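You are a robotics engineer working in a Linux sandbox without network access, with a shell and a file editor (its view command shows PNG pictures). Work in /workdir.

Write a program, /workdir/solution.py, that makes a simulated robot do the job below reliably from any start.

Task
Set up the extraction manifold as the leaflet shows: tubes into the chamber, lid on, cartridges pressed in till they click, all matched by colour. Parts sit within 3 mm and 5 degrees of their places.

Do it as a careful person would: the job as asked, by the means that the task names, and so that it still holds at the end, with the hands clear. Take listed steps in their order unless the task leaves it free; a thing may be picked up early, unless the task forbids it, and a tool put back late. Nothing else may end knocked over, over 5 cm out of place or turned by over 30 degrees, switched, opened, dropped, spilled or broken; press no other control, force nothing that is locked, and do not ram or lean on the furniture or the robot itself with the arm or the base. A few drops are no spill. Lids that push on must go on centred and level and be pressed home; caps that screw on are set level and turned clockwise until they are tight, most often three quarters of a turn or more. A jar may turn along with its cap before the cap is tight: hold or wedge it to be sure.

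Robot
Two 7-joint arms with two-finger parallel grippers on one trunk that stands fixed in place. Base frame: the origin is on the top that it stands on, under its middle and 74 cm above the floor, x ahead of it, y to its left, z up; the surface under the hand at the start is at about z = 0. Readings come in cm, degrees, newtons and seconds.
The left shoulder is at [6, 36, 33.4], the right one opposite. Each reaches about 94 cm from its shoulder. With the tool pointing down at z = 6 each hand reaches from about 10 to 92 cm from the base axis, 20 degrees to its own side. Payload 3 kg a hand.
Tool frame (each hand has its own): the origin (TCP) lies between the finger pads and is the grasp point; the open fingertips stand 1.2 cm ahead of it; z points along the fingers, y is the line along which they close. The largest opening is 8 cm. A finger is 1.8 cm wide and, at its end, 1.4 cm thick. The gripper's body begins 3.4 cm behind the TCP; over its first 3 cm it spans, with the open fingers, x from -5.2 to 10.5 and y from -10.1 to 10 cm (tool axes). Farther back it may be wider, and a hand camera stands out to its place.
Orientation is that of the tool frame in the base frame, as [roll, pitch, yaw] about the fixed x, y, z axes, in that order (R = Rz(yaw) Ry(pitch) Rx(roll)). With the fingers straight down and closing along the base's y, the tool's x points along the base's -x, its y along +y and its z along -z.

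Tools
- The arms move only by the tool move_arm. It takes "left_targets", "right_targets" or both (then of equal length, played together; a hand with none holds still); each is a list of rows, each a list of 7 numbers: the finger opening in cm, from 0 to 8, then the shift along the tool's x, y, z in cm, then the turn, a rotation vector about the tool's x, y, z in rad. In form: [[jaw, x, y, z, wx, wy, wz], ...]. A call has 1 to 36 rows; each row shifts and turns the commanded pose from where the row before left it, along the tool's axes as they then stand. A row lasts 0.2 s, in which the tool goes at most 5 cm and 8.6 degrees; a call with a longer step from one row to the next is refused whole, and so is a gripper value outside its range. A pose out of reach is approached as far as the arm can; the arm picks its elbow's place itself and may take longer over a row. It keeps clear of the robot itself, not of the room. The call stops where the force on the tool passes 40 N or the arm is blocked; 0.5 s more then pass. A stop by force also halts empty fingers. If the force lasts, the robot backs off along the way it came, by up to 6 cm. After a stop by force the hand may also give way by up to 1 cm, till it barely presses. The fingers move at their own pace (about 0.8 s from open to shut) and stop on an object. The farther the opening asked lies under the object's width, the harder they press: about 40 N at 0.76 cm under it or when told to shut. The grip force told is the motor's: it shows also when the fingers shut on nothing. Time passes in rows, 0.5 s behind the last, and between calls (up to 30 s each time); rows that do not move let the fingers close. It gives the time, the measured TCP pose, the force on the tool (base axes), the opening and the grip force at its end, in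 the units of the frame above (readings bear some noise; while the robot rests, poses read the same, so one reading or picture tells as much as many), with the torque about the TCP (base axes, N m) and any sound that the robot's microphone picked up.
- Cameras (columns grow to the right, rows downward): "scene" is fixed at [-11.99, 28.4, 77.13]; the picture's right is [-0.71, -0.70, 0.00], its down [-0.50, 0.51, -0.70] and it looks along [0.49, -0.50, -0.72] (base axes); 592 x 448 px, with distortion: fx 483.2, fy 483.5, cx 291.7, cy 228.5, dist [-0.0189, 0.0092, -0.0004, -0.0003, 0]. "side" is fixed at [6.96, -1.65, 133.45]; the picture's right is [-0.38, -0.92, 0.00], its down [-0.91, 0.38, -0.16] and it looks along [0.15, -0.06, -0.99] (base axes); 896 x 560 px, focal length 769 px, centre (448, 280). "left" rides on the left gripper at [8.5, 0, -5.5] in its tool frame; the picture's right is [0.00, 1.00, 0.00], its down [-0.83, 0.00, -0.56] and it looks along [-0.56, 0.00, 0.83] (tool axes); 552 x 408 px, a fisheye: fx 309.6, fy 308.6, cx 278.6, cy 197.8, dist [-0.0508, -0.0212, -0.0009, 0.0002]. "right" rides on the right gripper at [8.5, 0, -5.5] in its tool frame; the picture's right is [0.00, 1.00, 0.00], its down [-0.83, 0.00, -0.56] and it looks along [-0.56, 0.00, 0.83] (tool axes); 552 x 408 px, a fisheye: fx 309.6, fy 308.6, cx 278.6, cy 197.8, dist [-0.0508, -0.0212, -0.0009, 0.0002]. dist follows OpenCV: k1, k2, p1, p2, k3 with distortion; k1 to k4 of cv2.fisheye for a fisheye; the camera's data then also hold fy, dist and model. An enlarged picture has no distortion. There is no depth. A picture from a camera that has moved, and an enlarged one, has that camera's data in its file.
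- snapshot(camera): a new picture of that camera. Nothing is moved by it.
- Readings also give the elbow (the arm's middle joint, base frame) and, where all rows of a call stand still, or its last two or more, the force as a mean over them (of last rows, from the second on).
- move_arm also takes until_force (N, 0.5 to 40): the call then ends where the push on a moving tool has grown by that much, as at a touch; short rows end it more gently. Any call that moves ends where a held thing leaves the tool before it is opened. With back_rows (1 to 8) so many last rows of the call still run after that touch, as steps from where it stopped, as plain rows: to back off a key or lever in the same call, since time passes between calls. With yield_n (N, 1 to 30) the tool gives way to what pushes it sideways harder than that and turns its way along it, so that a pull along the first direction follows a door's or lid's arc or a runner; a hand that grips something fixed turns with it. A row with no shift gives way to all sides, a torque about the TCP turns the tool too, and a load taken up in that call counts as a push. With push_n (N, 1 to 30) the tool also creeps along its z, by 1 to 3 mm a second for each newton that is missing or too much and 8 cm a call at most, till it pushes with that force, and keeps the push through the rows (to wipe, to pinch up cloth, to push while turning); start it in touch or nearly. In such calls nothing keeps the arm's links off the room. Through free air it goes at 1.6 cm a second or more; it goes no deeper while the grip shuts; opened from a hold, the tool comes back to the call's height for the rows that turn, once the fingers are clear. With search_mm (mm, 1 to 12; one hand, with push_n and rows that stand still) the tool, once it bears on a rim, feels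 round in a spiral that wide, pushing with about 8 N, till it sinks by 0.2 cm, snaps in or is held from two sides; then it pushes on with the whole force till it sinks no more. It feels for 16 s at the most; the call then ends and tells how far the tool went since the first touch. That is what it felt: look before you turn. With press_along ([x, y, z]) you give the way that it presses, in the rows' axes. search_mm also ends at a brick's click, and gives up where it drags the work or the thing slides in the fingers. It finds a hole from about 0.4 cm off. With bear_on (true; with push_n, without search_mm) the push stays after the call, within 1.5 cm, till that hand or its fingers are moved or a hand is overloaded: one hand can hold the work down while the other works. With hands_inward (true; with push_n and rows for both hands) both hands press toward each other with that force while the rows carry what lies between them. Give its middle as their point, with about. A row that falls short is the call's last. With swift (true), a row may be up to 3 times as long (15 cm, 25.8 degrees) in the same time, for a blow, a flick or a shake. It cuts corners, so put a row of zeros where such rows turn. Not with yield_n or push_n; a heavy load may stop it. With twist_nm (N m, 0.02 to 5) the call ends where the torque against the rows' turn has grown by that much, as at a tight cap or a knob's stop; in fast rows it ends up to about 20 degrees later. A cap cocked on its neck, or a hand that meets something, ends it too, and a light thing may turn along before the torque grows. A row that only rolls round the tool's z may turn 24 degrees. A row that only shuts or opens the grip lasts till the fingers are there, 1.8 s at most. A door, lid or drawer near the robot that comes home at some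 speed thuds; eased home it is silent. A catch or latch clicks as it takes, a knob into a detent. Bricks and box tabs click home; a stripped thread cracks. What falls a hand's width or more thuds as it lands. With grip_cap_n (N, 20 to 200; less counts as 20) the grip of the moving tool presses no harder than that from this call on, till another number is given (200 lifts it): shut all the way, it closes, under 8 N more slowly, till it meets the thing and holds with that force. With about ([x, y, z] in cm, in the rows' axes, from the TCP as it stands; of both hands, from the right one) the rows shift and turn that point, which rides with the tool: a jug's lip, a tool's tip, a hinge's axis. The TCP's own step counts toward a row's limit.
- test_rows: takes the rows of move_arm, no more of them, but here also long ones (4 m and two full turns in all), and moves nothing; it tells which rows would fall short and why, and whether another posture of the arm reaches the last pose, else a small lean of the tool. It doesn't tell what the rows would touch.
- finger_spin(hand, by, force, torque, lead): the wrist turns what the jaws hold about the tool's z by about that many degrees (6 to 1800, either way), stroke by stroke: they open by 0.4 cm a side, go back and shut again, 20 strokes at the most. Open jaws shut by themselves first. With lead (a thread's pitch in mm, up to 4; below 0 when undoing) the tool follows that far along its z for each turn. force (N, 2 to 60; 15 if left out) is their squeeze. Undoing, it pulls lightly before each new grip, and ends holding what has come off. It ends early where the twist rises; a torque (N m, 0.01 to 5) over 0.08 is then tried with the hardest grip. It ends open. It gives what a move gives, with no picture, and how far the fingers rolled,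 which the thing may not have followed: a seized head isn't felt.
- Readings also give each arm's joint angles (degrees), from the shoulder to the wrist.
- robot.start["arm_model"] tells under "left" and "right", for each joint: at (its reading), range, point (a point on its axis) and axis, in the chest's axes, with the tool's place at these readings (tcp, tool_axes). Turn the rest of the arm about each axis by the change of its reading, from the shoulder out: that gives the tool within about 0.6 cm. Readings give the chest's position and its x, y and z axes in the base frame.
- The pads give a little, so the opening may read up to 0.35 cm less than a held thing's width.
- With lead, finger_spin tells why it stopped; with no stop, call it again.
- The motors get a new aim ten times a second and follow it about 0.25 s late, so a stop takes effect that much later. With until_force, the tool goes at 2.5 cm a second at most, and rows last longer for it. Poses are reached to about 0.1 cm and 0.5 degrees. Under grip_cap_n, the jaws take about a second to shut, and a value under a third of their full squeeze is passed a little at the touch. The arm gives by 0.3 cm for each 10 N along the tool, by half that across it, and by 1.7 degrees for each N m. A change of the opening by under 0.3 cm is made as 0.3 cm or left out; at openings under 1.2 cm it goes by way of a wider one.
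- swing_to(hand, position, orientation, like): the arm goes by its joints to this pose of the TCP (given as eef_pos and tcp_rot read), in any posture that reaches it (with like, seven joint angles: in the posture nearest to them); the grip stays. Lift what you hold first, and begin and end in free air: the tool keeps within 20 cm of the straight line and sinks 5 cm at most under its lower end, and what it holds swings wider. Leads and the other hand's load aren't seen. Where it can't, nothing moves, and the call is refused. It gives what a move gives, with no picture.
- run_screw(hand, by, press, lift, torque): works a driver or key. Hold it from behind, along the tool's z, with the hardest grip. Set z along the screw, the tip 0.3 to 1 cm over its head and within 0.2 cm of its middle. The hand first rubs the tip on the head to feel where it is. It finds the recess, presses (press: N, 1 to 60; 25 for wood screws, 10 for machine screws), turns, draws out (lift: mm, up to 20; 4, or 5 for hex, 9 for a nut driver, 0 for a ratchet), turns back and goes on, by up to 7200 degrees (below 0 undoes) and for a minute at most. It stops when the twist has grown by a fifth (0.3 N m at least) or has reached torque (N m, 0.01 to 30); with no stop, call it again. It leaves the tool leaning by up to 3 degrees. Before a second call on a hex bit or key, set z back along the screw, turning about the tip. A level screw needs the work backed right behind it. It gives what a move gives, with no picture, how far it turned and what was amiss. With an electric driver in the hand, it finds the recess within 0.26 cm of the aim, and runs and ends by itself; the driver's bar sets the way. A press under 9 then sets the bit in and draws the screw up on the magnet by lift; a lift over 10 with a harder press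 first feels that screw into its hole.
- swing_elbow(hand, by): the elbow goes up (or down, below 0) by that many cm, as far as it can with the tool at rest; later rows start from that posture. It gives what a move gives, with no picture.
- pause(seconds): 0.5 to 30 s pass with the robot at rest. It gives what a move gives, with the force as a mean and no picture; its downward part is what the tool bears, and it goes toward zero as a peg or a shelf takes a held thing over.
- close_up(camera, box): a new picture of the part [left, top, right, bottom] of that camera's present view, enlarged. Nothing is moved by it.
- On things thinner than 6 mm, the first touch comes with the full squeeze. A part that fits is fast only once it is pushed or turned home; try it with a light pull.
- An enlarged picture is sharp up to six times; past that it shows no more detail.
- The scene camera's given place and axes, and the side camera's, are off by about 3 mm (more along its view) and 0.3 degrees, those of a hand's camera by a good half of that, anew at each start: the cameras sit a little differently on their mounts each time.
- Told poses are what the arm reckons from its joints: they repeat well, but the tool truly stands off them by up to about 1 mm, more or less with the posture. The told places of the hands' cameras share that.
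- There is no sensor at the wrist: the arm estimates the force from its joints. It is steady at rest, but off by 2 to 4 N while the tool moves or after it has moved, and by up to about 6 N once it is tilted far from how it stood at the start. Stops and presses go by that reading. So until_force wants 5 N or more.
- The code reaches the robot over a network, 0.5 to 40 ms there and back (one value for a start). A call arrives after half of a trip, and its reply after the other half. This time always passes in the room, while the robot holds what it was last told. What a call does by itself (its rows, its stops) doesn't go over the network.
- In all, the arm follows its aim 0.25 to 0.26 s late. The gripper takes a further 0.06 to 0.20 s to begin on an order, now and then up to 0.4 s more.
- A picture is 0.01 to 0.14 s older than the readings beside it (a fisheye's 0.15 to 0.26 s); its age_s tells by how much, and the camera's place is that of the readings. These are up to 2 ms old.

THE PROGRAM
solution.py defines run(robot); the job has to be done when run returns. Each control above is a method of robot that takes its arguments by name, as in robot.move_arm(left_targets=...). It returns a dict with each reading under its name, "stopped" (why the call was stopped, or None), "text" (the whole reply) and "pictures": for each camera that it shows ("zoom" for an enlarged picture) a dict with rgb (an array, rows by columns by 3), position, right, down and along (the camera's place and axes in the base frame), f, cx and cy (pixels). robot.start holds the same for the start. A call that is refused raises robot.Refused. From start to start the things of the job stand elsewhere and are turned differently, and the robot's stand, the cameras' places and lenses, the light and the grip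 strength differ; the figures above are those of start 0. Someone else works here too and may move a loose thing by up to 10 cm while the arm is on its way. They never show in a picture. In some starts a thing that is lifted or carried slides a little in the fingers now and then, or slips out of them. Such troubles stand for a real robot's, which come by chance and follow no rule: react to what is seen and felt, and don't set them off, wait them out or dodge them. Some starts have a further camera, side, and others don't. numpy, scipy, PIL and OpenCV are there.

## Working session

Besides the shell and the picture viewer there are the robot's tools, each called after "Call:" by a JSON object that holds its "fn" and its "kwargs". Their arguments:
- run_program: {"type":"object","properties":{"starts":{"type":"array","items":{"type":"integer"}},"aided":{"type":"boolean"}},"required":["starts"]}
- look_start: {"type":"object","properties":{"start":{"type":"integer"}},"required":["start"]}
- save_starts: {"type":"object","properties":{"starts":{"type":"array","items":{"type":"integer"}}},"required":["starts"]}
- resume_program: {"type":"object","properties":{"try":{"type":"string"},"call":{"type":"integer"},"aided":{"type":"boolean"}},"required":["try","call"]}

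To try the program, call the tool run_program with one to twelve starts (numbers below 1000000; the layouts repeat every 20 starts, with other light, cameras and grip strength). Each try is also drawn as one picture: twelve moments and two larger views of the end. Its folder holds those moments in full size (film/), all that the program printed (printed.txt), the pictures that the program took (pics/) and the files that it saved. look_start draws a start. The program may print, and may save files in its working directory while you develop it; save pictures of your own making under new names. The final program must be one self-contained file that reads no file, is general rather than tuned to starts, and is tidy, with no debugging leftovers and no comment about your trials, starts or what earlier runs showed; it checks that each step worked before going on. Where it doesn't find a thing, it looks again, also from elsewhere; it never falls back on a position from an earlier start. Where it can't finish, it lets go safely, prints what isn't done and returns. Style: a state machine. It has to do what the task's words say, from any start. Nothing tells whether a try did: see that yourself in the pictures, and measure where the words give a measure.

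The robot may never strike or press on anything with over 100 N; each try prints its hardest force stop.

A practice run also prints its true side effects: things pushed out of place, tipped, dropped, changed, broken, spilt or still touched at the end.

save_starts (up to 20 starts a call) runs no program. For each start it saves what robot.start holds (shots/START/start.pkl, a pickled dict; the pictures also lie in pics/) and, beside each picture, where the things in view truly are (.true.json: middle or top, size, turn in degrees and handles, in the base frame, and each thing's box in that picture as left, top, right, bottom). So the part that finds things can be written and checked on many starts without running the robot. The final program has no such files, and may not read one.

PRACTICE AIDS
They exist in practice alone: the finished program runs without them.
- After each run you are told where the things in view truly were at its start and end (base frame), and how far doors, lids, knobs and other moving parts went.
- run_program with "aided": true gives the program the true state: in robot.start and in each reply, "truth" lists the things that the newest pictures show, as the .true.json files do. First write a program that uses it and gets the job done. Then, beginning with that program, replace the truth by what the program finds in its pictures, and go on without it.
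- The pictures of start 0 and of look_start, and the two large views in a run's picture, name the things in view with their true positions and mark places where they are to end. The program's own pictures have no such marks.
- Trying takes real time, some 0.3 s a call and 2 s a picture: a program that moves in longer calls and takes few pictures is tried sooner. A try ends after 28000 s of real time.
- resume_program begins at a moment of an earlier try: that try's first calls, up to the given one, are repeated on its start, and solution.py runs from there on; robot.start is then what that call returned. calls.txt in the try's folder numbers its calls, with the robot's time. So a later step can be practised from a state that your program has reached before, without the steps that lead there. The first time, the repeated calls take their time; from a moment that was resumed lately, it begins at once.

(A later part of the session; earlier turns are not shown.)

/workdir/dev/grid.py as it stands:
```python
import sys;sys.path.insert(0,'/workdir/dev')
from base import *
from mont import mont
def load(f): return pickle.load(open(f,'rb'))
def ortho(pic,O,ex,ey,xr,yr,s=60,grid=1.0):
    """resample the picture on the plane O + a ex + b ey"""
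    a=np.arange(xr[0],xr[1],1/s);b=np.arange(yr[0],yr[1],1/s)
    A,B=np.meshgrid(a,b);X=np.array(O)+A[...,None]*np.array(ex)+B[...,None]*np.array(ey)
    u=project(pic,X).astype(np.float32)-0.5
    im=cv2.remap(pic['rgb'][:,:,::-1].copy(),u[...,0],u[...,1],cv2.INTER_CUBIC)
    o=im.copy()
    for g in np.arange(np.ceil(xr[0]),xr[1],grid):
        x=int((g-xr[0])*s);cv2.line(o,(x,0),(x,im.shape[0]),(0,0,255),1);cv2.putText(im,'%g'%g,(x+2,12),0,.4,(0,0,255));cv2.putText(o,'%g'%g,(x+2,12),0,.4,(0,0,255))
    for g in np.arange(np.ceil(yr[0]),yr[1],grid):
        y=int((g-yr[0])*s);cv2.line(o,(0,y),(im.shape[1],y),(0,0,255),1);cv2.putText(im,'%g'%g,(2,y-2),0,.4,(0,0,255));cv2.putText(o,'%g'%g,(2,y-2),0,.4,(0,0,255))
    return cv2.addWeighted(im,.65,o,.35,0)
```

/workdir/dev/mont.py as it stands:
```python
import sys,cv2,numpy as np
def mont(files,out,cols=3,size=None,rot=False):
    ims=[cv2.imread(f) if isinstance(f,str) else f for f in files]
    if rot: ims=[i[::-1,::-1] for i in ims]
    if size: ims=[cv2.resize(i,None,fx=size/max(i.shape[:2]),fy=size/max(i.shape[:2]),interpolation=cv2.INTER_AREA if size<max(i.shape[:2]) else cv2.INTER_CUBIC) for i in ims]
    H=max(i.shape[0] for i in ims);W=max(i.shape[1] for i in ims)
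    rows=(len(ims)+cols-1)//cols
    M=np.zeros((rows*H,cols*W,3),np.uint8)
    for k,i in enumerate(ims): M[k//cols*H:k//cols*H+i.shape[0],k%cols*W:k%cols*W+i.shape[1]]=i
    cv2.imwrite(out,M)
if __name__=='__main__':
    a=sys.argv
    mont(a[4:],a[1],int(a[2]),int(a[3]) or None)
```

View /tmp/m.png

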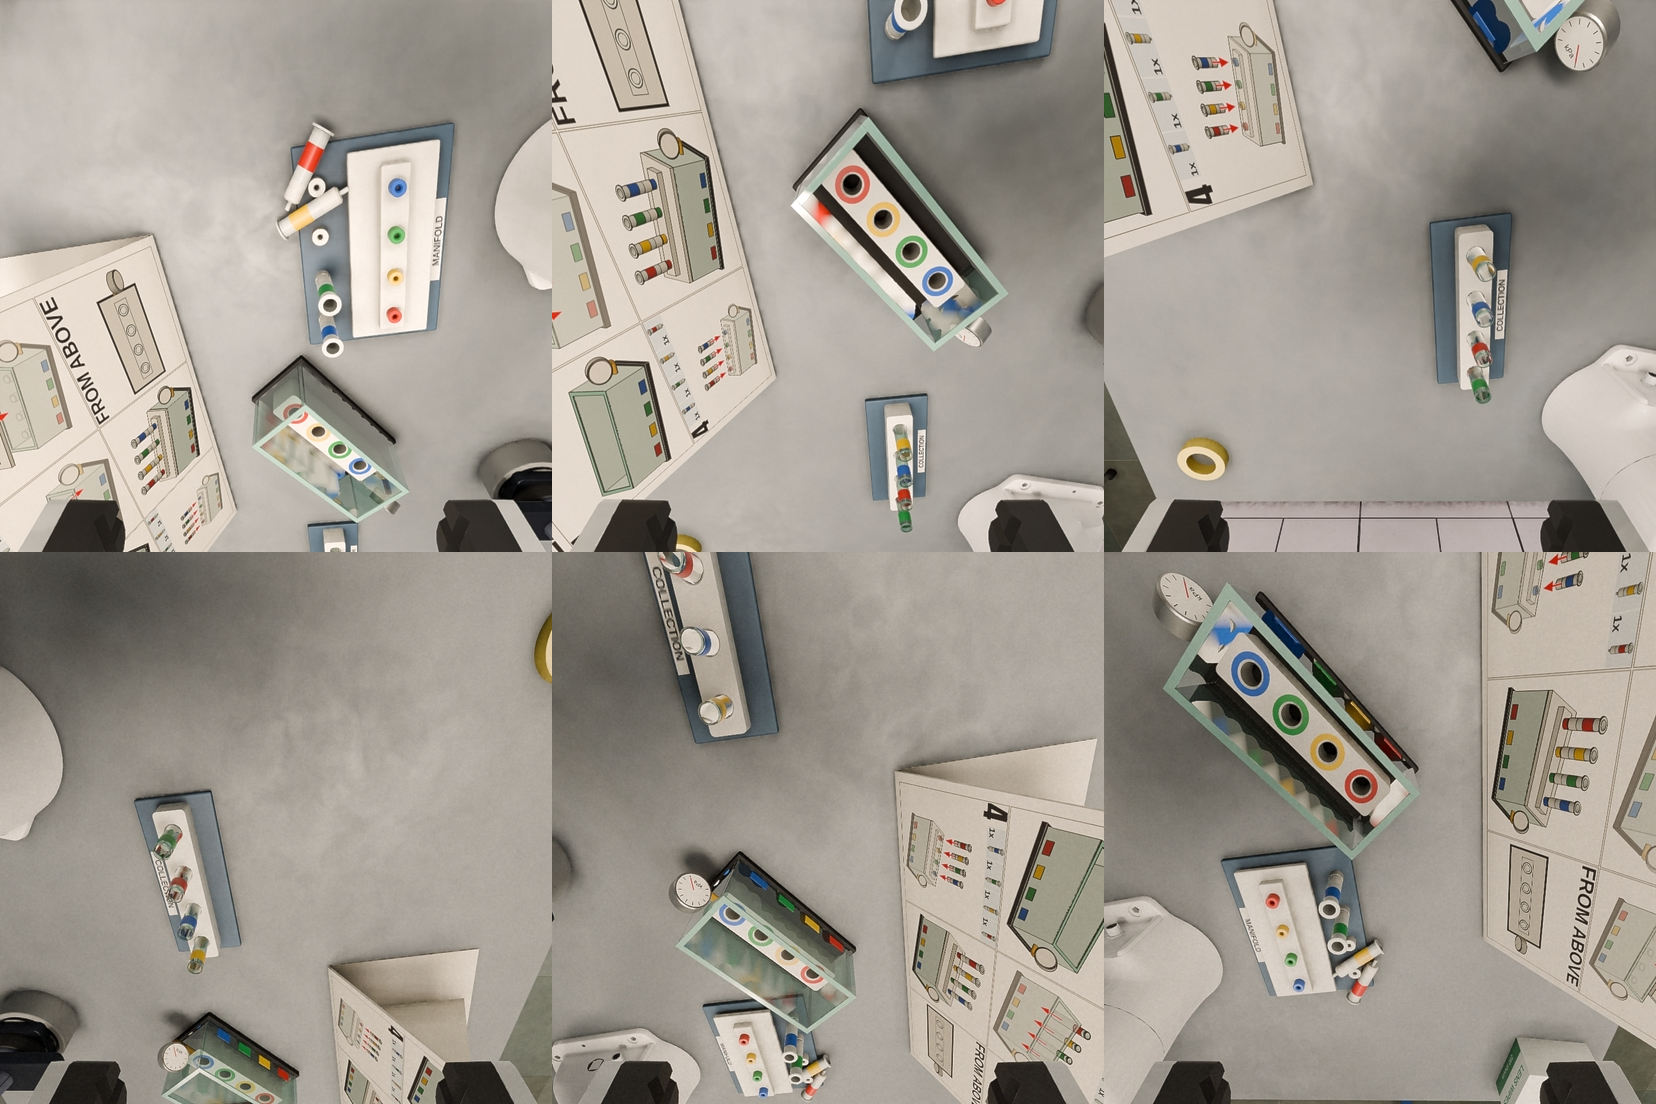

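View /tmp/m2.png

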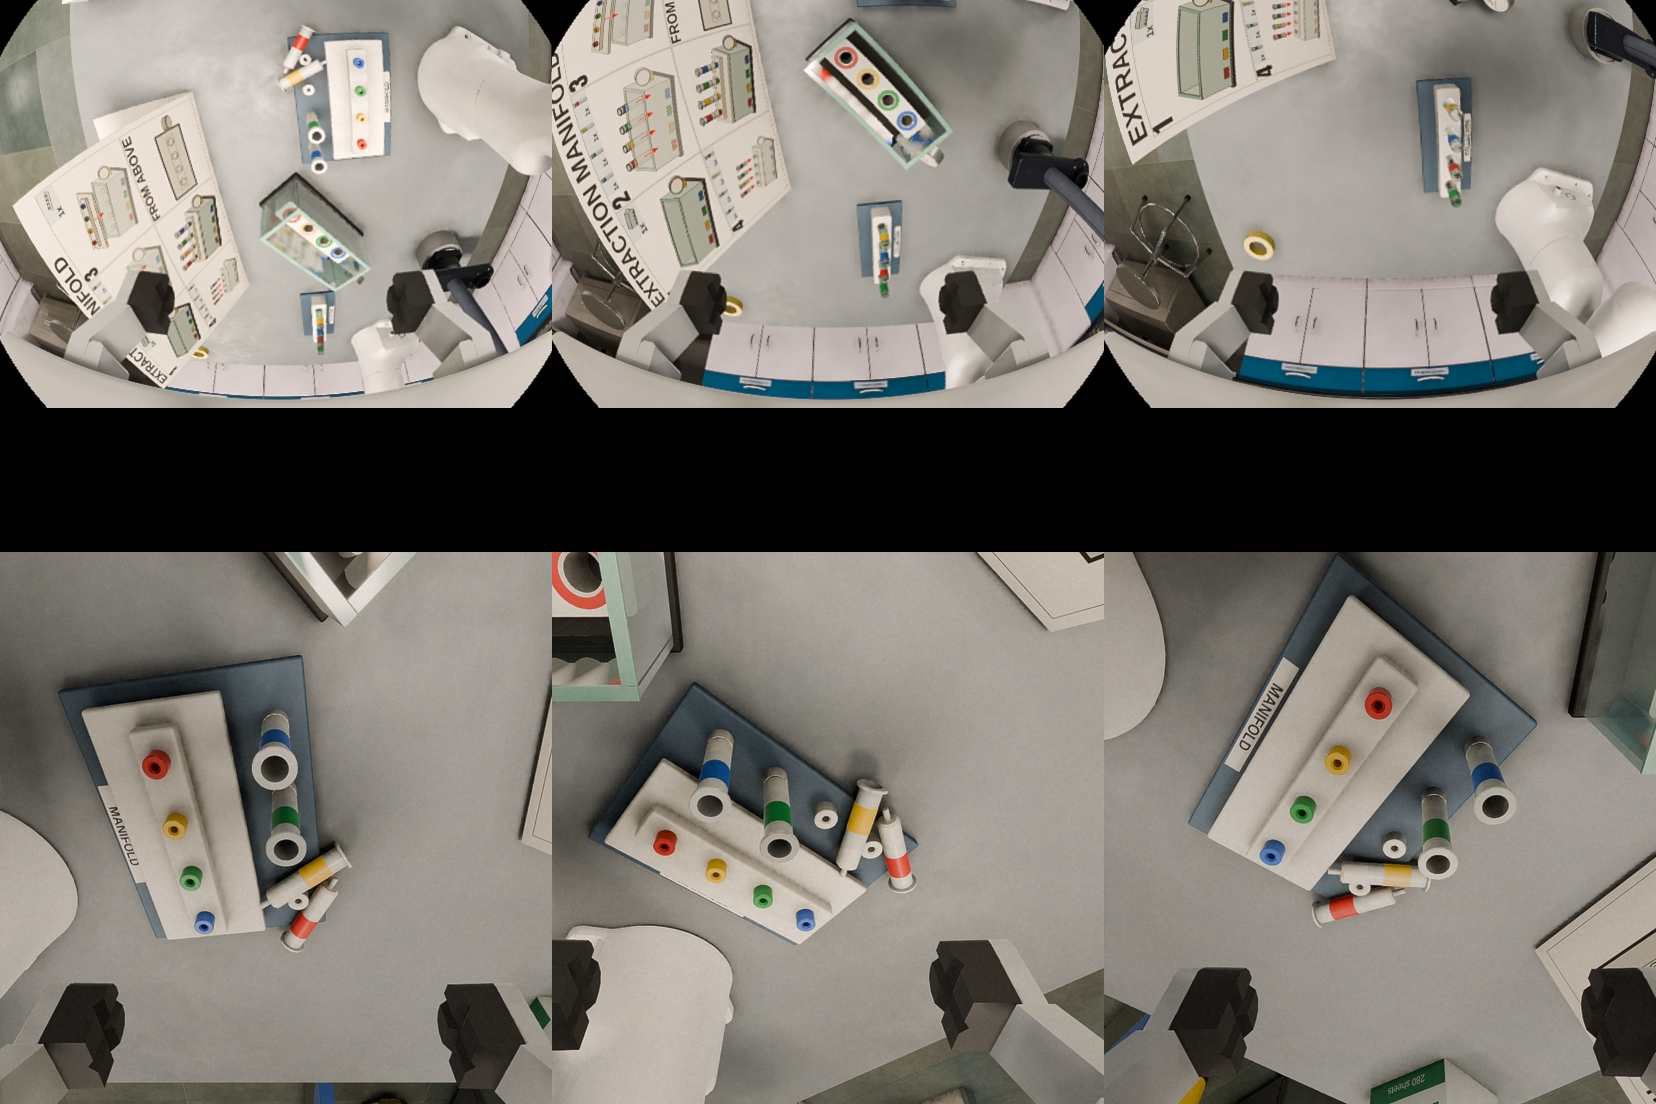

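Call:
{"fn": "run_program", "kwargs": {"starts": [0,1,3,5,7,8,9,10], "aided": true}}

```text
start 0: the program ran to its end; ended at 48 s after 43 calls; force stops 0; side effects: none; picture: runs/010_start0/film.png
truly, at the start (base frame, cm): manifold chamber middle [34.9, -14.6, 4.8], turned -1.0 degrees; collection tube middle [27.5, 15.6, 4.6], turned -65.0 degrees; collection tube middle [29.4, 11.6, 4.6], turned -65.0 degrees; collection tube middle [31.2, 7.6, 4.6], turned -65.0 degrees; collection tube middle [33.1, 3.7, 4.6], turned -65.0 degrees; manifold lid middle [28.7, -32.7, 2.6], turned -109.0 degrees; extraction cartridge middle [37.2, -28.7, 4.7], turned -109.0 degrees; extraction cartridge middle [35.8, -32.8, 4.7], turned -109.0 degrees; extraction cartridge middle [34.4, -37.0, 4.7], turned -109.0 degrees; extraction cartridge middle [33.0, -41.1, 4.7], turned -109.0 degrees; manifold leaflet middle [58.9, -12.5, 13.3], turned -93.0 degrees; cartridge holder middle [30.2, -33.2, 1.0], turned -109.0 degrees; collection tube holder middle [30.3, 9.6, 1.7], turned -65.0 degrees
truly, at the end (base frame, cm): manifold chamber middle [34.9, -14.6, 4.8], turned -1.0 degrees; collection tube middle [27.5, 15.6, 4.6], turned -65.0 degrees; collection tube middle [29.4, 11.6, 4.6], turned -65.0 degrees; collection tube middle [31.2, 7.6, 4.6], turned -65.0 degrees; collection tube middle [33.1, 3.7, 4.6], turned -65.0 degrees; manifold lid middle [28.7, -32.7, 2.6], turned -109.0 degrees; extraction cartridge middle [37.2, -28.7, 4.7], turned -109.0 degrees; extraction cartridge middle [35.8, -32.8, 4.7], turned -109.0 degrees; extraction cartridge middle [34.4, -37.0, 4.7], turned -109.0 degrees; extraction cartridge middle [33.0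, -41.1, 4.7], turned -109.0 degrees; cartridge holder middle [30.2, -33.2, 1.0], turned -109.0 degrees; manifold leaflet middle [58.9, -12.5, 13.3], turned -93.0 degrees; collection tube holder middle [30.3, 9.6, 1.7], turned -65.0 degrees

start 1: the program ran to its end; ended at 44 s after 43 calls; force stops 0; side effects: none; picture: runs/010_start1/film.png
truly, at the start (base frame, cm): manifold chamber middle [28.7, 9.1, 4.8], turned 60.0 degrees; collection tube middle [35.4, 41.7, 4.6], turned -94.0 degrees; collection tube middle [35.1, 37.3, 4.6], turned -94.0 degrees; collection tube middle [34.8, 32.9, 4.6], turned -94.0 degrees; collection tube middle [34.5, 28.5, 4.6], turned -94.0 degrees; manifold lid middle [27.9, -18.9, 2.6], turned -87.0 degrees; extraction cartridge middle [34.4, -11.9, 4.7], turned -87.0 degrees; extraction cartridge middle [34.6, -16.3, 4.7], turned -87.0 degrees; extraction cartridge middle [34.8, -20.7, 4.7], turned -87.0 degrees; extraction cartridge middle [35.1, -25.1, 4.7], turned -87.0 degrees; manifold leaflet middle [57.8, 12.1, 13.3], turned -101.0 degrees; collection tube holder middle [34.9, 35.1, 1.7], turned -94.0 degrees; lens wipe box middle [64.0, -41.0, 3.5], turned -97.0 degrees; label tape roll middle [64.0, 59.0, 1.0], turned -90.0 degrees; cartridge holder middle [29.5, -18.8, 1.0], turned -87.0 degrees
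truly, at the end (base frame, cm): manifold chamber middle [28.7, 9.1, 4.8], turned 60.0 degrees; collection tube middle [35.4, 41.7, 4.6], turned -94.0 degrees; collection tube middle [35.1, 37.3, 4.6], turned -94.0 degrees; collection tube middle [34.8, 32.9, 4.6], turned -94.0 degrees; collection tube middle [34.5, 28.5, 4.6], turned -94.0 degrees; manifold lid middle [27.9, -18.9, 2.6], turned -87.0 degrees; extraction cartridge middle [34.4, -11.9, 4.7], turned -87.0 degrees; extraction cartridge middle [34.6, -16.3, 4.7], turned -87.0 degrees; extraction cartridge middle [34.8, -20.7, 4.7], turned -87.0 degrees; extraction cartridge middle [35.1, -25.1, 4.7], turned -87.0 degrees; cartridge holder middle [29.5, -18.8, 1.0], turned -87.0 degrees; manifold leaflet middle [57.8, 12.1, 13.3], turned -101.0 degrees

start 3: the program ran to its end; ended at 45 s after 43 calls; force stops 0; side effects: none; picture: runs/010_start3/film.png
truly, at the start (base frame, cm): manifold chamber middle [25.6, 4.9, 4.8], turned -151.0 degrees; collection tube middle [25.1, 36.1, 4.6], turned -75.0 degrees; collection tube middle [26.2, 31.8, 4.6], turned -75.0 degrees; collection tube middle [27.4, 27.6, 4.6], turned -75.0 degrees; collection tube middle [28.6, 23.4, 4.6], turned -75.0 degrees; manifold lid middle [22.8, -21.9, 2.6], turned -86.0 degrees; extraction cartridge middle [29.4, -8.4, 0.9], turned 85.0 degrees; extraction cartridge middle [29.5, -19.2, 4.7], turned -86.0 degrees; extraction cartridge middle [29.8, -23.6, 4.7], turned -86.0 degrees; extraction cartridge middle [31.7, -30.2, 1.6], turned -95.0 degrees; manifold leaflet middle [54.2, 16.4, 13.3], turned -81.0 degrees; label tape roll middle [59.0, 54.0, 1.0], turned -90.0 degrees; collection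 tube holder middle [26.8, 29.7, 1.7], turned -75.0 degrees
truly, at the end (base frame, cm): manifold chamber middle [25.6, 4.9, 4.8], turned -151.0 degrees; collection tube middle [25.1, 36.1, 4.6], turned -75.0 degrees; collection tube middle [26.2, 31.8, 4.6], turned -75.0 degrees; collection tube middle [27.4, 27.6, 4.6], turned -75.0 degrees; collection tube middle [28.6, 23.4, 4.6], turned -75.0 degrees; manifold lid middle [22.8, -21.9, 2.6], turned -86.0 degrees; extraction cartridge middle [29.4, -8.4, 0.9], turned 85.0 degrees; extraction cartridge middle [29.5, -19.2, 4.7], turned -86.0 degrees; extraction cartridge middle [29.8, -23.6, 4.7], turned -86.0 degrees; extraction cartridge middle [31.7, -30.2, 1.6], turned -95.0 degrees; cartridge holder middle [24.4, -21.8, 1.0], turned -86.0 degrees; manifold leaflet middle [54.2, 16.4, 13.3], turned -81.0 degrees

start 5: the program ran to its end; ended at 45 s after 43 calls; force stops 0; side effects: none; picture: runs/010_start5/film.png
truly, at the start (base frame, cm): manifold chamber middle [28.9, 5.8, 4.8], turned 158.0 degrees; collection tube middle [29.4, 36.1, 4.6], turned -91.0 degrees; collection tube middle [29.3, 31.7, 4.6], turned -91.0 degrees; collection tube middle [29.2, 27.3, 4.6], turned -91.0 degrees; collection tube middle [29.0, 22.9, 4.6], turned -91.0 degrees; manifold lid middle [28.9, -15.0, 2.6], turned -98.0 degrees; extraction cartridge middle [36.5, -9.3, 4.7], turned -98.0 degrees; extraction cartridge middle [36.0, -13.7, 4.7], turned -98.0 degrees; extraction cartridge middle [35.4, -18.0, 4.7], turned -98.0 degrees; extraction cartridge middle [34.5, -27.5, 1.2], turned -126.0 degrees; manifold leaflet middle [56.7, -1.5, 13.3], turned -85.0 degrees; collection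 tube holder middle [29.2, 29.5, 1.7], turned -91.0 degrees; lens wipe box middle [64.0, -41.0, 3.5], turned -97.0 degrees; cartridge holder middle [30.5, -15.2, 1.0], turned -98.0 degrees
truly, at the end (base frame, cm): manifold chamber middle [28.9, 5.8, 4.8], turned 158.0 degrees; collection tube middle [29.4, 36.1, 4.6], turned -91.0 degrees; collection tube middle [29.3, 31.7, 4.6], turned -91.0 degrees; collection tube middle [29.2, 27.3, 4.6], turned -91.0 degrees; collection tube middle [29.0, 22.9, 4.6], turned -91.0 degrees; manifold lid middle [28.9, -15.0, 2.6], turned -98.0 degrees; extraction cartridge middle [36.5, -9.3, 4.7], turned -98.0 degrees; extraction cartridge middle [36.0, -13.7, 4.7], turned -98.0 degrees; extraction cartridge middle [35.4, -18.0, 4.7], turned -98.0 degrees; extraction cartridge middle [34.5, -27.5, 1.2], turned -126.0 degrees; cartridge holder middle [30.5, -15.2, 1.0], turned -98.0 degrees; manifold leaflet middle [56.7, -1.5, 13.3], turned -85.0 degrees; collection tube holder middle [29.2, 29.5, 1.7], turned -91.0 degrees

start 7: the program ran to its end; ended at 47 s after 43 calls; force stops 0; side effects: none; picture: runs/010_start7/film.png
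truly, at the start (base frame, cm): manifold chamber middle [25.7, -0.6, 4.8], turned -155.0 degrees; collection tube middle [31.8, 33.1, 4.6], turned -119.0 degrees; collection tube middle [29.7, 29.3, 4.6], turned -119.0 degrees; collection tube middle [27.6, 25.4, 4.6], turned -119.0 degrees; collection tube middle [25.4, 21.6, 4.6], turned -119.0 degrees; manifold lid middle [22.7, -26.0, 2.6], turned -73.0 degrees; extraction cartridge middle [27.3, -17.7, 4.7], turned -73.0 degrees; extraction cartridge middle [28.6, -21.9, 4.7], turned -73.0 degrees; extraction cartridge middle [31.7, -28.8, 1.6], turned -87.0 degrees; extraction cartridge middle [31.1, -30.3, 4.7], turned -73.0 degrees; manifold leaflet middle [54.0, -3.4, 13.3], turned -90.0 degrees; collection tube holder middle [28.6, 27.4, 1.7], turned -119.0 degrees; label tape roll middle [59.0, 49.0, 1.0], turned -90.0 degrees; cartridge holder middle [24.2, -25.5, 1.0], turned -73.0 degrees; lens wipe box middle [59.0, -51.0, 3.5], turned -97.0 degrees
truly, at the end (base frame, cm): manifold chamber middle [25.7, -0.6, 4.8], turned -155.0 degrees; collection tube middle [31.8, 33.1, 4.6], turned -119.0 degrees; collection tube middle [29.7, 29.3, 4.6], turned -119.0 degrees; collection tube middle [27.6, 25.4, 4.6], turned -119.0 degrees; collection tube middle [25.4, 21.6, 4.6], turned -119.0 degrees; manifold lid middle [22.7, -26.0, 2.6], turned -73.0 degrees; extraction cartridge middle [27.3, -17.7, 4.7], turned -73.0 degrees; extraction cartridge middle [28.6, -21.9, 4.7], turned -73.0 degrees; extraction cartridge middle [31.7, -28.8, 1.6], turned -87.0 degrees; extraction cartridge middle [31.1, -30.3, 4.7], turned -73.0 degrees; cartridge holder middle [24.2, -25.5, 1.0], turned -73.0 degrees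; manifold leaflet middle [54.0, -3.4, 13.3], turned -90.0 degrees

start 8: the program ran to its end; ended at 47 s after 43 calls; force stops 0; side effects: none; picture: runs/010_start8/film.png
truly, at the start (base frame, cm): manifold chamber middle [32.2, 3.8, 4.8], turned 162.0 degrees; collection tube middle [34.4, 29.9, 4.6], turned -116.0 degrees; collection tube middle [32.5, 25.9, 4.6], turned -116.0 degrees; collection tube middle [30.6, 22.0, 4.6], turned -116.0 degrees; collection tube middle [28.7, 18.0, 4.6], turned -116.0 degrees; manifold lid middle [28.1, -20.5, 2.6], turned -86.0 degrees; extraction cartridge middle [34.4, -13.4, 4.7], turned -86.0 degrees; extraction cartridge middle [34.7, -17.8, 4.7], turned -86.0 degrees; extraction cartridge middle [35.0, -22.2, 4.7], turned -86.0 degrees; extraction cartridge middle [35.4, -26.6, 4.7], turned -86.0 degrees; manifold leaflet middle [58.0, -2.3, 13.3], turned -97.0 degrees; cartridge holder middle [29.7, -20.4, 1.0], turned -86.0 degrees; lens wipe box middle [64.0, -46.0, 3.5], turned -97.0 degrees; label tape roll middle [64.0, 54.0, 1.0], turned -90.0 degrees
truly, at the end (base frame, cm): manifold chamber middle [32.2, 3.8, 4.8], turned 162.0 degrees; collection tube middle [34.4, 29.9, 4.6], turned -116.0 degrees; collection tube middle [32.5, 25.9, 4.6], turned -116.0 degrees; collection tube middle [30.6, 22.0, 4.6], turned -116.0 degrees; collection tube middle [28.7, 18.0, 4.6], turned -116.0 degrees; manifold lid middle [28.1, -20.5, 2.6], turned -86.0 degrees; extraction cartridge middle [34.4, -13.4, 4.7], turned -86.0 degrees; extraction cartridge middle [34.7, -17.8, 4.7], turned -86.0 degrees; extraction cartridge middle [35.0, -22.2, 4.7], turned -86.0 degrees; extraction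 cartridge middle [35.4, -26.6, 4.7], turned -86.0 degrees; cartridge holder middle [29.7, -20.4, 1.0], turned -86.0 degrees; manifold leaflet middle [58.0, -2.3, 13.3], turned -97.0 degrees; collection tube holder middle [31.5, 24.0, 1.7], turned -116.0 degrees

start 9: the program ran to its end; ended at 48 s after 43 calls; force stops 0; side effects: none; picture: runs/010_start9/film.png
truly, at the start (base frame, cm): manifold chamber middle [29.7, -5.2, 4.8], turned -23.0 degrees; collection tube middle [32.3, 23.0, 4.6], turned -118.0 degrees; collection tube middle [30.2, 19.1, 4.6], turned -118.0 degrees; collection tube middle [28.1, 15.2, 4.6], turned -118.0 degrees; collection tube middle [26.1, 11.4, 4.6], turned -118.0 degrees; manifold lid middle [23.3, -28.8, 2.6], turned -72.0 degrees; extraction cartridge middle [27.8, -20.5, 4.7], turned -72.0 degrees; extraction cartridge middle [29.9, -22.3, 1.6], turned 88.0 degrees; extraction cartridge middle [30.5, -28.8, 4.7], turned -72.0 degrees; extraction cartridge middle [31.9, -33.0, 4.7], turned -72.0 degrees; manifold leaflet middle [54.7, -13.6, 13.3], turned -94.0 degrees; lens wipe box middle [59.0, -56.0, 3.5], turned -97.0 degrees; cartridge holder middle [24.9, -28.3, 1.0], turned -72.0 degrees; collection tube holder middle [29.2, 17.2, 1.7], turned -118.0 degrees
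truly, at the end (base frame, cm): manifold chamber middle [29.7, -5.2, 4.8], turned -23.0 degrees; collection tube middle [32.3, 23.0, 4.6], turned -118.0 degrees; collection tube middle [30.2, 19.1, 4.6], turned -118.0 degrees; collection tube middle [28.1, 15.2, 4.6], turned -118.0 degrees; collection tube middle [26.1, 11.4, 4.6], turned -118.0 degrees; manifold lid middle [23.3, -28.8, 2.6], turned -72.0 degrees; extraction cartridge middle [27.8, -20.5, 4.7], turned -72.0 degrees; extraction cartridge middle [29.9, -22.3, 1.6], turned 88.0 degrees; extraction cartridge middle [30.5, -28.8, 4.7], turned -72.0 degrees; extraction cartridge middle [31.9, -33.0, 4.7], turned -72.0 degrees; cartridge holder middle [24.9, -28.3, 1.0], turned -72.0 degrees; manifold leaflet middle [54.7, -13.6, 13.3], turned -94.0 degrees; collection tube holder middle [29.2, 17.2, 1.7], turned -118.0 degrees

start 10: the program ran to its end; ended at 46 s after 43 calls; force stops 0; side effects: none; picture: runs/010_start10/film.png
truly, at the start (base frame, cm): manifold chamber middle [34.3, -4.5, 4.8], turned 88.0 degrees; collection tube middle [29.3, 28.8, 4.6], turned -54.0 degrees; collection tube middle [31.9, 25.2, 4.6], turned -54.0 degrees; collection tube middle [34.5, 21.7, 4.6], turned -54.0 degrees; collection tube middle [37.0, 18.1, 4.6], turned -54.0 degrees; manifold lid middle [27.6, -29.9, 2.6], turned -89.0 degrees; extraction cartridge middle [34.3, -23.2, 4.7], turned -89.0 degrees; extraction cartridge middle [35.9, -29.6, 1.5], turned -66.0 degrees; extraction cartridge middle [34.4, -32.0, 4.7], turned -89.0 degrees; extraction cartridge middle [34.5, -36.4, 4.7], turned -89.0 degrees; manifold leaflet middle [59.9, -9.7, 13.3], turned -98.0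 degrees; collection tube holder middle [33.2, 23.4, 1.7], turned -54.0 degrees; lens wipe box middle [64.0, -56.0, 3.5], turned -97.0 degrees; cartridge holder middle [29.2, -29.9, 1.0], turned -89.0 degrees
truly, at the end (base frame, cm): manifold chamber middle [34.3, -4.5, 4.8], turned 88.0 degrees; collection tube middle [29.3, 28.8, 4.6], turned -54.0 degrees; collection tube middle [31.9, 25.2, 4.6], turned -54.0 degrees; collection tube middle [34.5, 21.7, 4.6], turned -54.0 degrees; collection tube middle [37.0, 18.1, 4.6], turned -54.0 degrees; manifold lid middle [27.6, -29.9, 2.6], turned -89.0 degrees; extraction cartridge middle [34.3, -23.2, 4.7], turned -89.0 degrees; extraction cartridge middle [35.9, -29.6, 1.5], turned -66.0 degrees; extraction cartridge middle [34.4, -32.0, 4.7], turned -89.0 degrees; extraction cartridge middle [34.5, -36.4, 4.7], turned -89.0 degrees; cartridge holder middle [29.2, -29.9, 1.0], turned -89.0 degrees; manifold leaflet middle [59.9, -9.7, 13.3], turned -98.0 degrees
```

Call:
{"fn": "run_program", "kwargs": {"starts": [11,12,13,14,15,16,17,19], "aided": true}}

```text
start 11: the program ran to its end; ended at 50 s after 43 calls; force stops 0; side effects: none; picture: runs/011_start11/film.png
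truly, at the start (base frame, cm): manifold chamber middle [22.5, -8.8, 4.8], turned -160.0 degrees; collection tube middle [23.4, 17.9, 4.6], turned -94.0 degrees; collection tube middle [23.2, 13.5, 4.6], turned -94.0 degrees; collection tube middle [22.9, 9.2, 4.6], turned -94.0 degrees; collection tube middle [22.6, 4.8, 4.6], turned -94.0 degrees; manifold lid middle [24.9, -37.9, 2.6], turned -99.0 degrees; extraction cartridge middle [32.7, -32.5, 4.7], turned -99.0 degrees; extraction cartridge middle [32.0, -36.8, 4.7], turned -99.0 degrees; extraction cartridge middle [31.3, -41.1, 4.7], turned -99.0 degrees; extraction cartridge middle [30.6, -45.5, 4.7], turned -99.0 degrees; manifold leaflet middle [57.7, -16.1, 13.3], turned -90.0 degrees; cartridge holder middle [26.5, -38.1, 1.0], turned -99.0 degrees; lens wipe box middle [59.0, -61.0, 3.5], turned -97.0 degrees
truly, at the end (base frame, cm): manifold chamber middle [22.5, -8.8, 4.8], turned -160.0 degrees; collection tube middle [23.4, 17.9, 4.6], turned -94.0 degrees; collection tube middle [23.2, 13.5, 4.6], turned -94.0 degrees; collection tube middle [22.9, 9.2, 4.6], turned -94.0 degrees; collection tube middle [22.6, 4.8, 4.6], turned -94.0 degrees; manifold lid middle [24.9, -37.9, 2.6], turned -99.0 degrees; extraction cartridge middle [32.7, -32.5, 4.7], turned -99.0 degrees; extraction cartridge middle [32.0, -36.8, 4.7], turned -99.0 degrees; extraction cartridge middle [31.3, -41.1, 4.7], turned -99.0 degrees; extraction cartridge middle [30.6, -45.5, 4.7], turned -99.0 degrees; cartridge holder middle [26.5, -38.1, 1.0], turned -99.0 degrees; manifold leaflet middle [57.7, -16.1, 13.3], turned -90.0 degrees

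start 12: the program ran to its end; ended at 47 s after 43 calls; force stops 0; side effects: none; picture: runs/011_start12/film.png
truly, at the start (base frame, cm): manifold chamber middle [27.9, -0.1, 4.8], turned 50.0 degrees; collection tube middle [27.7, 32.8, 4.6], turned -113.0 degrees; collection tube middle [26.0, 28.8, 4.6], turned -113.0 degrees; collection tube middle [24.2, 24.7, 4.6], turned -113.0 degrees; collection tube middle [22.5, 20.7, 4.6], turned -113.0 degrees; manifold lid middle [23.7, -25.6, 2.6], turned -95.0 degrees; extraction cartridge middle [31.0, -19.5, 4.7], turned -95.0 degrees; extraction cartridge middle [30.6, -23.9, 4.7], turned -95.0 degrees; extraction cartridge middle [30.3, -28.3, 4.7], turned -95.0 degrees; extraction cartridge middle [36.2, -35.1, 0.9], turned 160.0 degrees; manifold leaflet middle [54.5, -2.8, 13.3], turned -98.0 degrees; label tape roll middle [59.0, 49.0, 1.0], turned -90.0 degrees
truly, at the end (base frame, cm): manifold chamber middle [27.9, -0.1, 4.8], turned 50.0 degrees; collection tube middle [27.7, 32.8, 4.6], turned -113.0 degrees; collection tube middle [26.0, 28.8, 4.6], turned -113.0 degrees; collection tube middle [24.2, 24.7, 4.6], turned -113.0 degrees; collection tube middle [22.5, 20.7, 4.6], turned -113.0 degrees; manifold lid middle [23.7, -25.6, 2.6], turned -95.0 degrees; extraction cartridge middle [31.0, -19.5, 4.7], turned -95.0 degrees; extraction cartridge middle [30.6, -23.9, 4.7], turned -95.0 degrees; extraction cartridge middle [30.3, -28.3, 4.7], turned -95.0 degrees; extraction cartridge middle [36.2, -35.1, 0.9], turned 160.0 degrees; cartridge holder middle [25.3, -25.7, 1.0], turned -95.0 degrees; manifold leaflet middle [54.5, -2.8, 13.3], turned -98.0 degrees

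start 13: the program ran to its end; ended at 45 s after 43 calls; force stops 0; side effects: none; picture: runs/011_start13/film.png
truly, at the start (base frame, cm): manifold chamber middle [30.9, 5.1, 4.8], turned -138.0 degrees; collection tube middle [24.4, 37.1, 4.6], turned -68.0 degrees; collection tube middle [26.0, 33.0, 4.6], turned -68.0 degrees; collection tube middle [27.6, 28.9, 4.6], turned -68.0 degrees; collection tube middle [29.2, 24.9, 4.6], turned -68.0 degrees; manifold lid middle [22.7, -19.7, 2.6], turned -101.0 degrees; extraction cartridge middle [30.6, -14.5, 4.7], turned -101.0 degrees; extraction cartridge middle [29.8, -18.8, 4.7], turned -101.0 degrees; extraction cartridge middle [28.9, -23.1, 4.7], turned -101.0 degrees; extraction cartridge middle [28.1, -27.5, 4.7], turned -101.0 degrees; manifold leaflet middle [55.5, 10.3, 13.3], turned -93.0 degrees; label tape roll middle [59.0, 54.0, 1.0], turned -90.0 degrees; lens wipe box middle [59.0, -46.0, 3.5], turned -97.0 degrees; cartridge holder middle [24.2, -20.0, 1.0], turned -101.0 degrees
truly, at the end (base frame, cm): manifold chamber middle [30.9, 5.1, 4.8], turned -138.0 degrees; collection tube middle [24.4, 37.1, 4.6], turned -68.0 degrees; collection tube middle [26.0, 33.0, 4.6], turned -68.0 degrees; collection tube middle [27.6, 28.9, 4.6], turned -68.0 degrees; collection tube middle [29.2, 24.9, 4.6], turned -68.0 degrees; manifold lid middle [22.7, -19.7, 2.6], turned -101.0 degrees; extraction cartridge middle [30.6, -14.5, 4.7], turned -101.0 degrees; extraction cartridge middle [29.8, -18.8, 4.7], turned -101.0 degrees; extraction cartridge middle [28.9, -23.1, 4.7], turned -101.0 degrees; extraction cartridge middle [28.1, -27.5, 4.7], turned -101.0 degrees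; cartridge holder middle [24.2, -20.0, 1.0], turned -101.0 degrees; manifold leaflet middle [55.5, 10.3, 13.3], turned -93.0 degrees

start 14: the program ran to its end; ended at 46 s after 43 calls; force stops 0; side effects: none; picture: runs/011_start14/film.png
truly, at the start (base frame, cm): manifold chamber middle [27.9, -3.2, 4.8], turned 162.0 degrees; collection tube middle [32.8, 31.4, 4.6], turned -123.0 degrees; collection tube middle [30.5, 27.7, 4.6], turned -123.0 degrees; collection tube middle [28.1, 24.0, 4.6], turned -123.0 degrees; collection tube middle [25.7, 20.3, 4.6], turned -123.0 degrees; manifold lid middle [22.2, -24.6, 2.6], turned -85.0 degrees; extraction cartridge middle [28.4, -17.5, 4.7], turned -85.0 degrees; extraction cartridge middle [28.8, -21.9, 4.7], turned -85.0 degrees; extraction cartridge middle [29.1, -26.3, 4.7], turned -85.0 degrees; extraction cartridge middle [29.5, -30.6, 4.7], turned -85.0 degrees; manifold leaflet middle [55.8, -2.7, 13.3], turned -90.0 degrees; collection tube holder middle [29.3, 25.8, 1.7], turned -123.0 degrees; cartridge holder middle [23.8, -24.5, 1.0], turned -85.0 degrees
truly, at the end (base frame, cm): manifold chamber middle [27.9, -3.2, 4.8], turned 162.0 degrees; collection tube middle [32.8, 31.4, 4.6], turned -123.0 degrees; collection tube middle [30.5, 27.7, 4.6], turned -123.0 degrees; collection tube middle [28.1, 24.0, 4.6], turned -123.0 degrees; collection tube middle [25.7, 20.3, 4.6], turned -123.0 degrees; manifold lid middle [22.2, -24.6, 2.6], turned -85.0 degrees; extraction cartridge middle [28.4, -17.5, 4.7], turned -85.0 degrees; extraction cartridge middle [28.8, -21.9, 4.7], turned -85.0 degrees; extraction cartridge middle [29.1, -26.3, 4.7], turned -85.0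 degrees; extraction cartridge middle [29.5, -30.6, 4.7], turned -85.0 degrees; cartridge holder middle [23.8, -24.5, 1.0], turned -85.0 degrees; manifold leaflet middle [55.8, -2.7, 13.3], turned -90.0 degrees

start 15: the program ran to its end; ended at 47 s after 43 calls; force stops 0; side effects: none; picture: runs/011_start15/film.png
truly, at the start (base frame, cm): manifold chamber middle [24.7, 8.0, 4.8], turned -97.0 degrees; collection tube middle [26.8, 40.3, 4.6], turned -108.0 degrees; collection tube middle [25.4, 36.1, 4.6], turned -108.0 degrees; collection tube middle [24.0, 32.0, 4.6], turned -108.0 degrees; collection tube middle [22.6, 27.8, 4.6], turned -108.0 degrees; manifold lid middle [22.7, -15.5, 2.6], turned -89.0 degrees; extraction cartridge middle [29.4, -8.8, 4.7], turned -89.0 degrees; extraction cartridge middle [29.5, -13.2, 4.7], turned -89.0 degrees; extraction cartridge middle [30.5, -19.3, 1.6], turned -46.0 degrees; extraction cartridge middle [29.5, -27.2, 1.2], turned -118.0 degrees; manifold leaflet middle [49.4, -1.5, 13.3], turned -85.0 degrees; label tape roll middle [59.0, 59.0, 1.0], turned -90.0 degrees; collection tube holder middle [24.7, 34.0, 1.7], turned -108.0 degrees
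truly, at the end (base frame, cm): manifold chamber middle [24.7, 8.0, 4.8], turned -97.0 degrees; collection tube middle [26.8, 40.3, 4.6], turned -108.0 degrees; collection tube middle [25.4, 36.1, 4.6], turned -108.0 degrees; collection tube middle [24.0, 32.0, 4.6], turned -108.0 degrees; collection tube middle [22.6, 27.8, 4.6], turned -108.0 degrees; manifold lid middle [22.7, -15.5, 2.6], turned -89.0 degrees; extraction cartridge middle [29.4, -8.8, 4.7], turned -89.0 degrees; extraction cartridge middle [29.5, -13.2, 4.7], turned -89.0 degrees; extraction cartridge middle [30.5, -19.3, 1.6], turned -46.0 degrees; extraction cartridge middle [29.5, -27.2, 1.2], turned -118.0 degrees; cartridge holder middle [24.3, -15.5, 1.0], turned -89.0 degrees; manifold leaflet middle [49.4, -1.5, 13.3], turned -85.0 degrees

start 16: the program ran to its end; ended at 45 s after 43 calls; force stops 0; side effects: none; picture: runs/011_start16/film.png
truly, at the start (base frame, cm): manifold chamber middle [24.0, -3.1, 4.8], turned 171.0 degrees; collection tube middle [27.5, 29.1, 4.6], turned -109.0 degrees; collection tube middle [26.0, 24.9, 4.6], turned -109.0 degrees; collection tube middle [24.6, 20.8, 4.6], turned -109.0 degrees; collection tube middle [23.1, 16.6, 4.6], turned -109.0 degrees; manifold lid middle [23.1, -30.6, 2.6], turned 82.0 degrees; extraction cartridge middle [30.5, -25.0, 1.6], turned 162.0 degrees; extraction cartridge middle [31.3, -30.9, 4.7], turned -97.0 degrees; extraction cartridge middle [30.7, -35.2, 4.7], turned -97.0 degrees; extraction cartridge middle [30.2, -39.6, 4.7], turned -97.0 degrees; manifold leaflet middle [53.9, -2.7, 13.3], turned -93.0 degrees; lens wipe box middle [59.0, -56.0, 3.5], turned -97.0 degrees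; collection tube holder middle [25.3, 22.8, 1.7], turned -109.0 degrees; label tape roll middle [59.0, 44.0, 1.0], turned -90.0 degrees
truly, at the end (base frame, cm): manifold chamber middle [24.0, -3.1, 4.8], turned 171.0 degrees; collection tube middle [27.5, 29.1, 4.6], turned -109.0 degrees; collection tube middle [26.0, 24.9, 4.6], turned -109.0 degrees; collection tube middle [24.6, 20.8, 4.6], turned -109.0 degrees; collection tube middle [23.1, 16.6, 4.6], turned -109.0 degrees; manifold lid middle [23.1, -30.6, 2.6], turned 82.0 degrees; extraction cartridge middle [30.5, -25.0, 1.6], turned 162.0 degrees; extraction cartridge middle [31.3, -30.9, 4.7], turned -97.0 degrees; extraction cartridge middle [30.7, -35.2, 4.7], turned -97.0 degrees; extraction cartridge middle [30.2, -39.6, 4.7], turned -97.0 degrees; cartridge holder middle [25.8, -32.4, 1.0], turned -97.0 degrees; manifold leaflet middle [53.9, -2.7, 13.3], turned -93.0 degrees

start 17: the program ran to its end; ended at 46 s after 43 calls; force stops 0; side effects: none; picture: runs/011_start17/film.png
truly, at the start (base frame, cm): manifold chamber middle [30.7, -2.7, 4.8], turned 21.0 degrees; collection tube middle [28.0, 29.0, 4.6], turned -67.0 degrees; collection tube middle [29.7, 25.0, 4.6], turned -67.0 degrees; collection tube middle [31.5, 20.9, 4.6], turned -67.0 degrees; collection tube middle [33.2, 16.9, 4.6], turned -67.0 degrees; manifold lid middle [27.2, -27.5, 2.6], turned -87.0 degrees; extraction cartridge middle [33.6, -20.5, 4.7], turned -87.0 degrees; extraction cartridge middle [33.8, -24.9, 4.7], turned -87.0 degrees; extraction cartridge middle [34.1, -29.3, 4.7], turned -87.0 degrees; extraction cartridge middle [34.7, -37.3, 1.6], turned -103.0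 degrees; manifold leaflet middle [60.0, 3.4, 13.3], turned -85.0 degrees; label tape roll middle [64.0, 44.0, 1.0], turned -90.0 degrees; cartridge holder middle [28.7, -27.4, 1.0], turned -87.0 degrees; collection tube holder middle [30.6, 23.0, 1.7], turned -67.0 degrees; lens wipe box middle [64.0, -56.0, 3.5], turned -97.0 degrees
truly, at the end (base frame, cm): manifold chamber middle [30.7, -2.7, 4.8], turned 21.0 degrees; collection tube middle [28.0, 29.0, 4.6], turned -67.0 degrees; collection tube middle [29.7, 25.0, 4.6], turned -67.0 degrees; collection tube middle [31.5, 20.9, 4.6], turned -67.0 degrees; collection tube middle [33.2, 16.9, 4.6], turned -67.0 degrees; manifold lid middle [27.2, -27.5, 2.6], turned -87.0 degrees; extraction cartridge middle [33.6, -20.5, 4.7], turned -87.0 degrees; extraction cartridge middle [33.8, -24.9, 4.7], turned -87.0 degrees; extraction cartridge middle [34.1, -29.3, 4.7], turned -87.0 degrees; extraction cartridge middle [34.7, -37.3, 1.6], turned -103.0 degrees; cartridge holder middle [28.7, -27.4, 1.0], turned -87.0 degrees; manifold leaflet middle [60.0, 3.4, 13.3], turned -85.0 degrees

start 19: the program ran to its end; ended at 45 s after 43 calls; force stops 0; side effects: none; picture: runs/011_start19/film.png
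truly, at the start (base frame, cm): manifold chamber middle [27.6, 4.5, 4.8], turned -32.0 degrees; collection tube middle [27.0, 38.5, 4.6], turned -94.0 degrees; collection tube middle [26.7, 34.1, 4.6], turned -94.0 degrees; collection tube middle [26.4, 29.7, 4.6], turned -94.0 degrees; collection tube middle [26.1, 25.3, 4.6], turned -94.0 degrees; manifold lid middle [22.6, -19.6, 2.6], turned -95.0 degrees; extraction cartridge middle [31.7, -8.1, 0.9], turned 97.0 degrees; extraction cartridge middle [29.6, -18.1, 4.7], turned -95.0 degrees; extraction cartridge middle [29.2, -22.5, 4.7], turned -95.0 degrees; extraction cartridge middle [29.7, -29.3, 1.6], turned -7.0 degrees; manifold leaflet middle [54.7, 5.0, 13.3], turned -91.0 degrees; label tape roll middle [59.0, 54.0, 1.0], turned -90.0 degrees; collection tube holder middle [26.6, 31.9, 1.7], turned -94.0 degrees
truly, at the end (base frame, cm): manifold chamber middle [27.6, 4.5, 4.8], turned -32.0 degrees; collection tube middle [27.0, 38.5, 4.6], turned -94.0 degrees; collection tube middle [26.7, 34.1, 4.6], turned -94.0 degrees; collection tube middle [26.4, 29.7, 4.6], turned -94.0 degrees; collection tube middle [26.1, 25.3, 4.6], turned -94.0 degrees; manifold lid middle [22.6, -19.6, 2.6], turned -95.0 degrees; extraction cartridge middle [31.7, -8.1, 0.9], turned 97.0 degrees; extraction cartridge middle [29.6, -18.1, 4.7], turned -95.0 degrees; extraction cartridge middle [29.2, -22.5, 4.7], turned -95.0 degrees; extraction cartridge middle [29.7, -29.3, 1.6], turned -7.0 degrees; cartridge holder middle [24.2, -19.8, 1.0], turned -95.0 degrees; manifold leaflet middle [54.7, 5.0, 13.3], turned -91.0 degrees
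```

```bash
cd /workdir && mkdir -p data && for d in runs/009_start* runs/010_start* runs/011_start*; do n=${d##*start}; ln -sfn ../$d data/$n; done; ls data; python - <<'E'
import sys;sys.path.insert(0,'dev')
from grid import *
ims=[load(f'data/{s}/fr.pkl')['pic']['rgb'][:,:,::-1][150:400] for s in range(20)]
print(ims[0].shape, load('data/0/fr.pkl')['pic']['rgb'].shape)
ims=[load(f'data/{s}/t0.pkl')['pic']['rgb'][:,:,::-1][60:460,0:460] for s in range(20)]
mont(ims,'/tmp/m.png',5,380)
d=load('data/4/t0.pkl');print(d['truth'][5:8])
E
```

```text
0
1
10
11
12
13
14
15
16
17
18
19
2
3
4
5
6
7
8
9
(250, 552, 3) (552, 552, 3)
[{'name': 'manifold lid', 'centre': [23.0, -31.0, 2.6], 'size': [18.0, 8.0, 3.6], 'yaw': -83.0, 'tilt': 0, 'foot_top_z': [0.8, 4.4]}, {'name': 'extraction cartridge', 'centre': [28.9, -23.5, 4.7], 'size': [2.1, 2.1, 7.3], 'yaw': -82.0, 'tilt': 0, 'foot_top_z': [1.0, 8.3]}, {'name': 'extraction cartridge', 'centre': [29.4, -27.9, 4.7], 'size': [2.1, 2.1, 7.3], 'yaw': -82.0, 'tilt': 0, 'foot_top_z': [1.0, 8.3]}]
```

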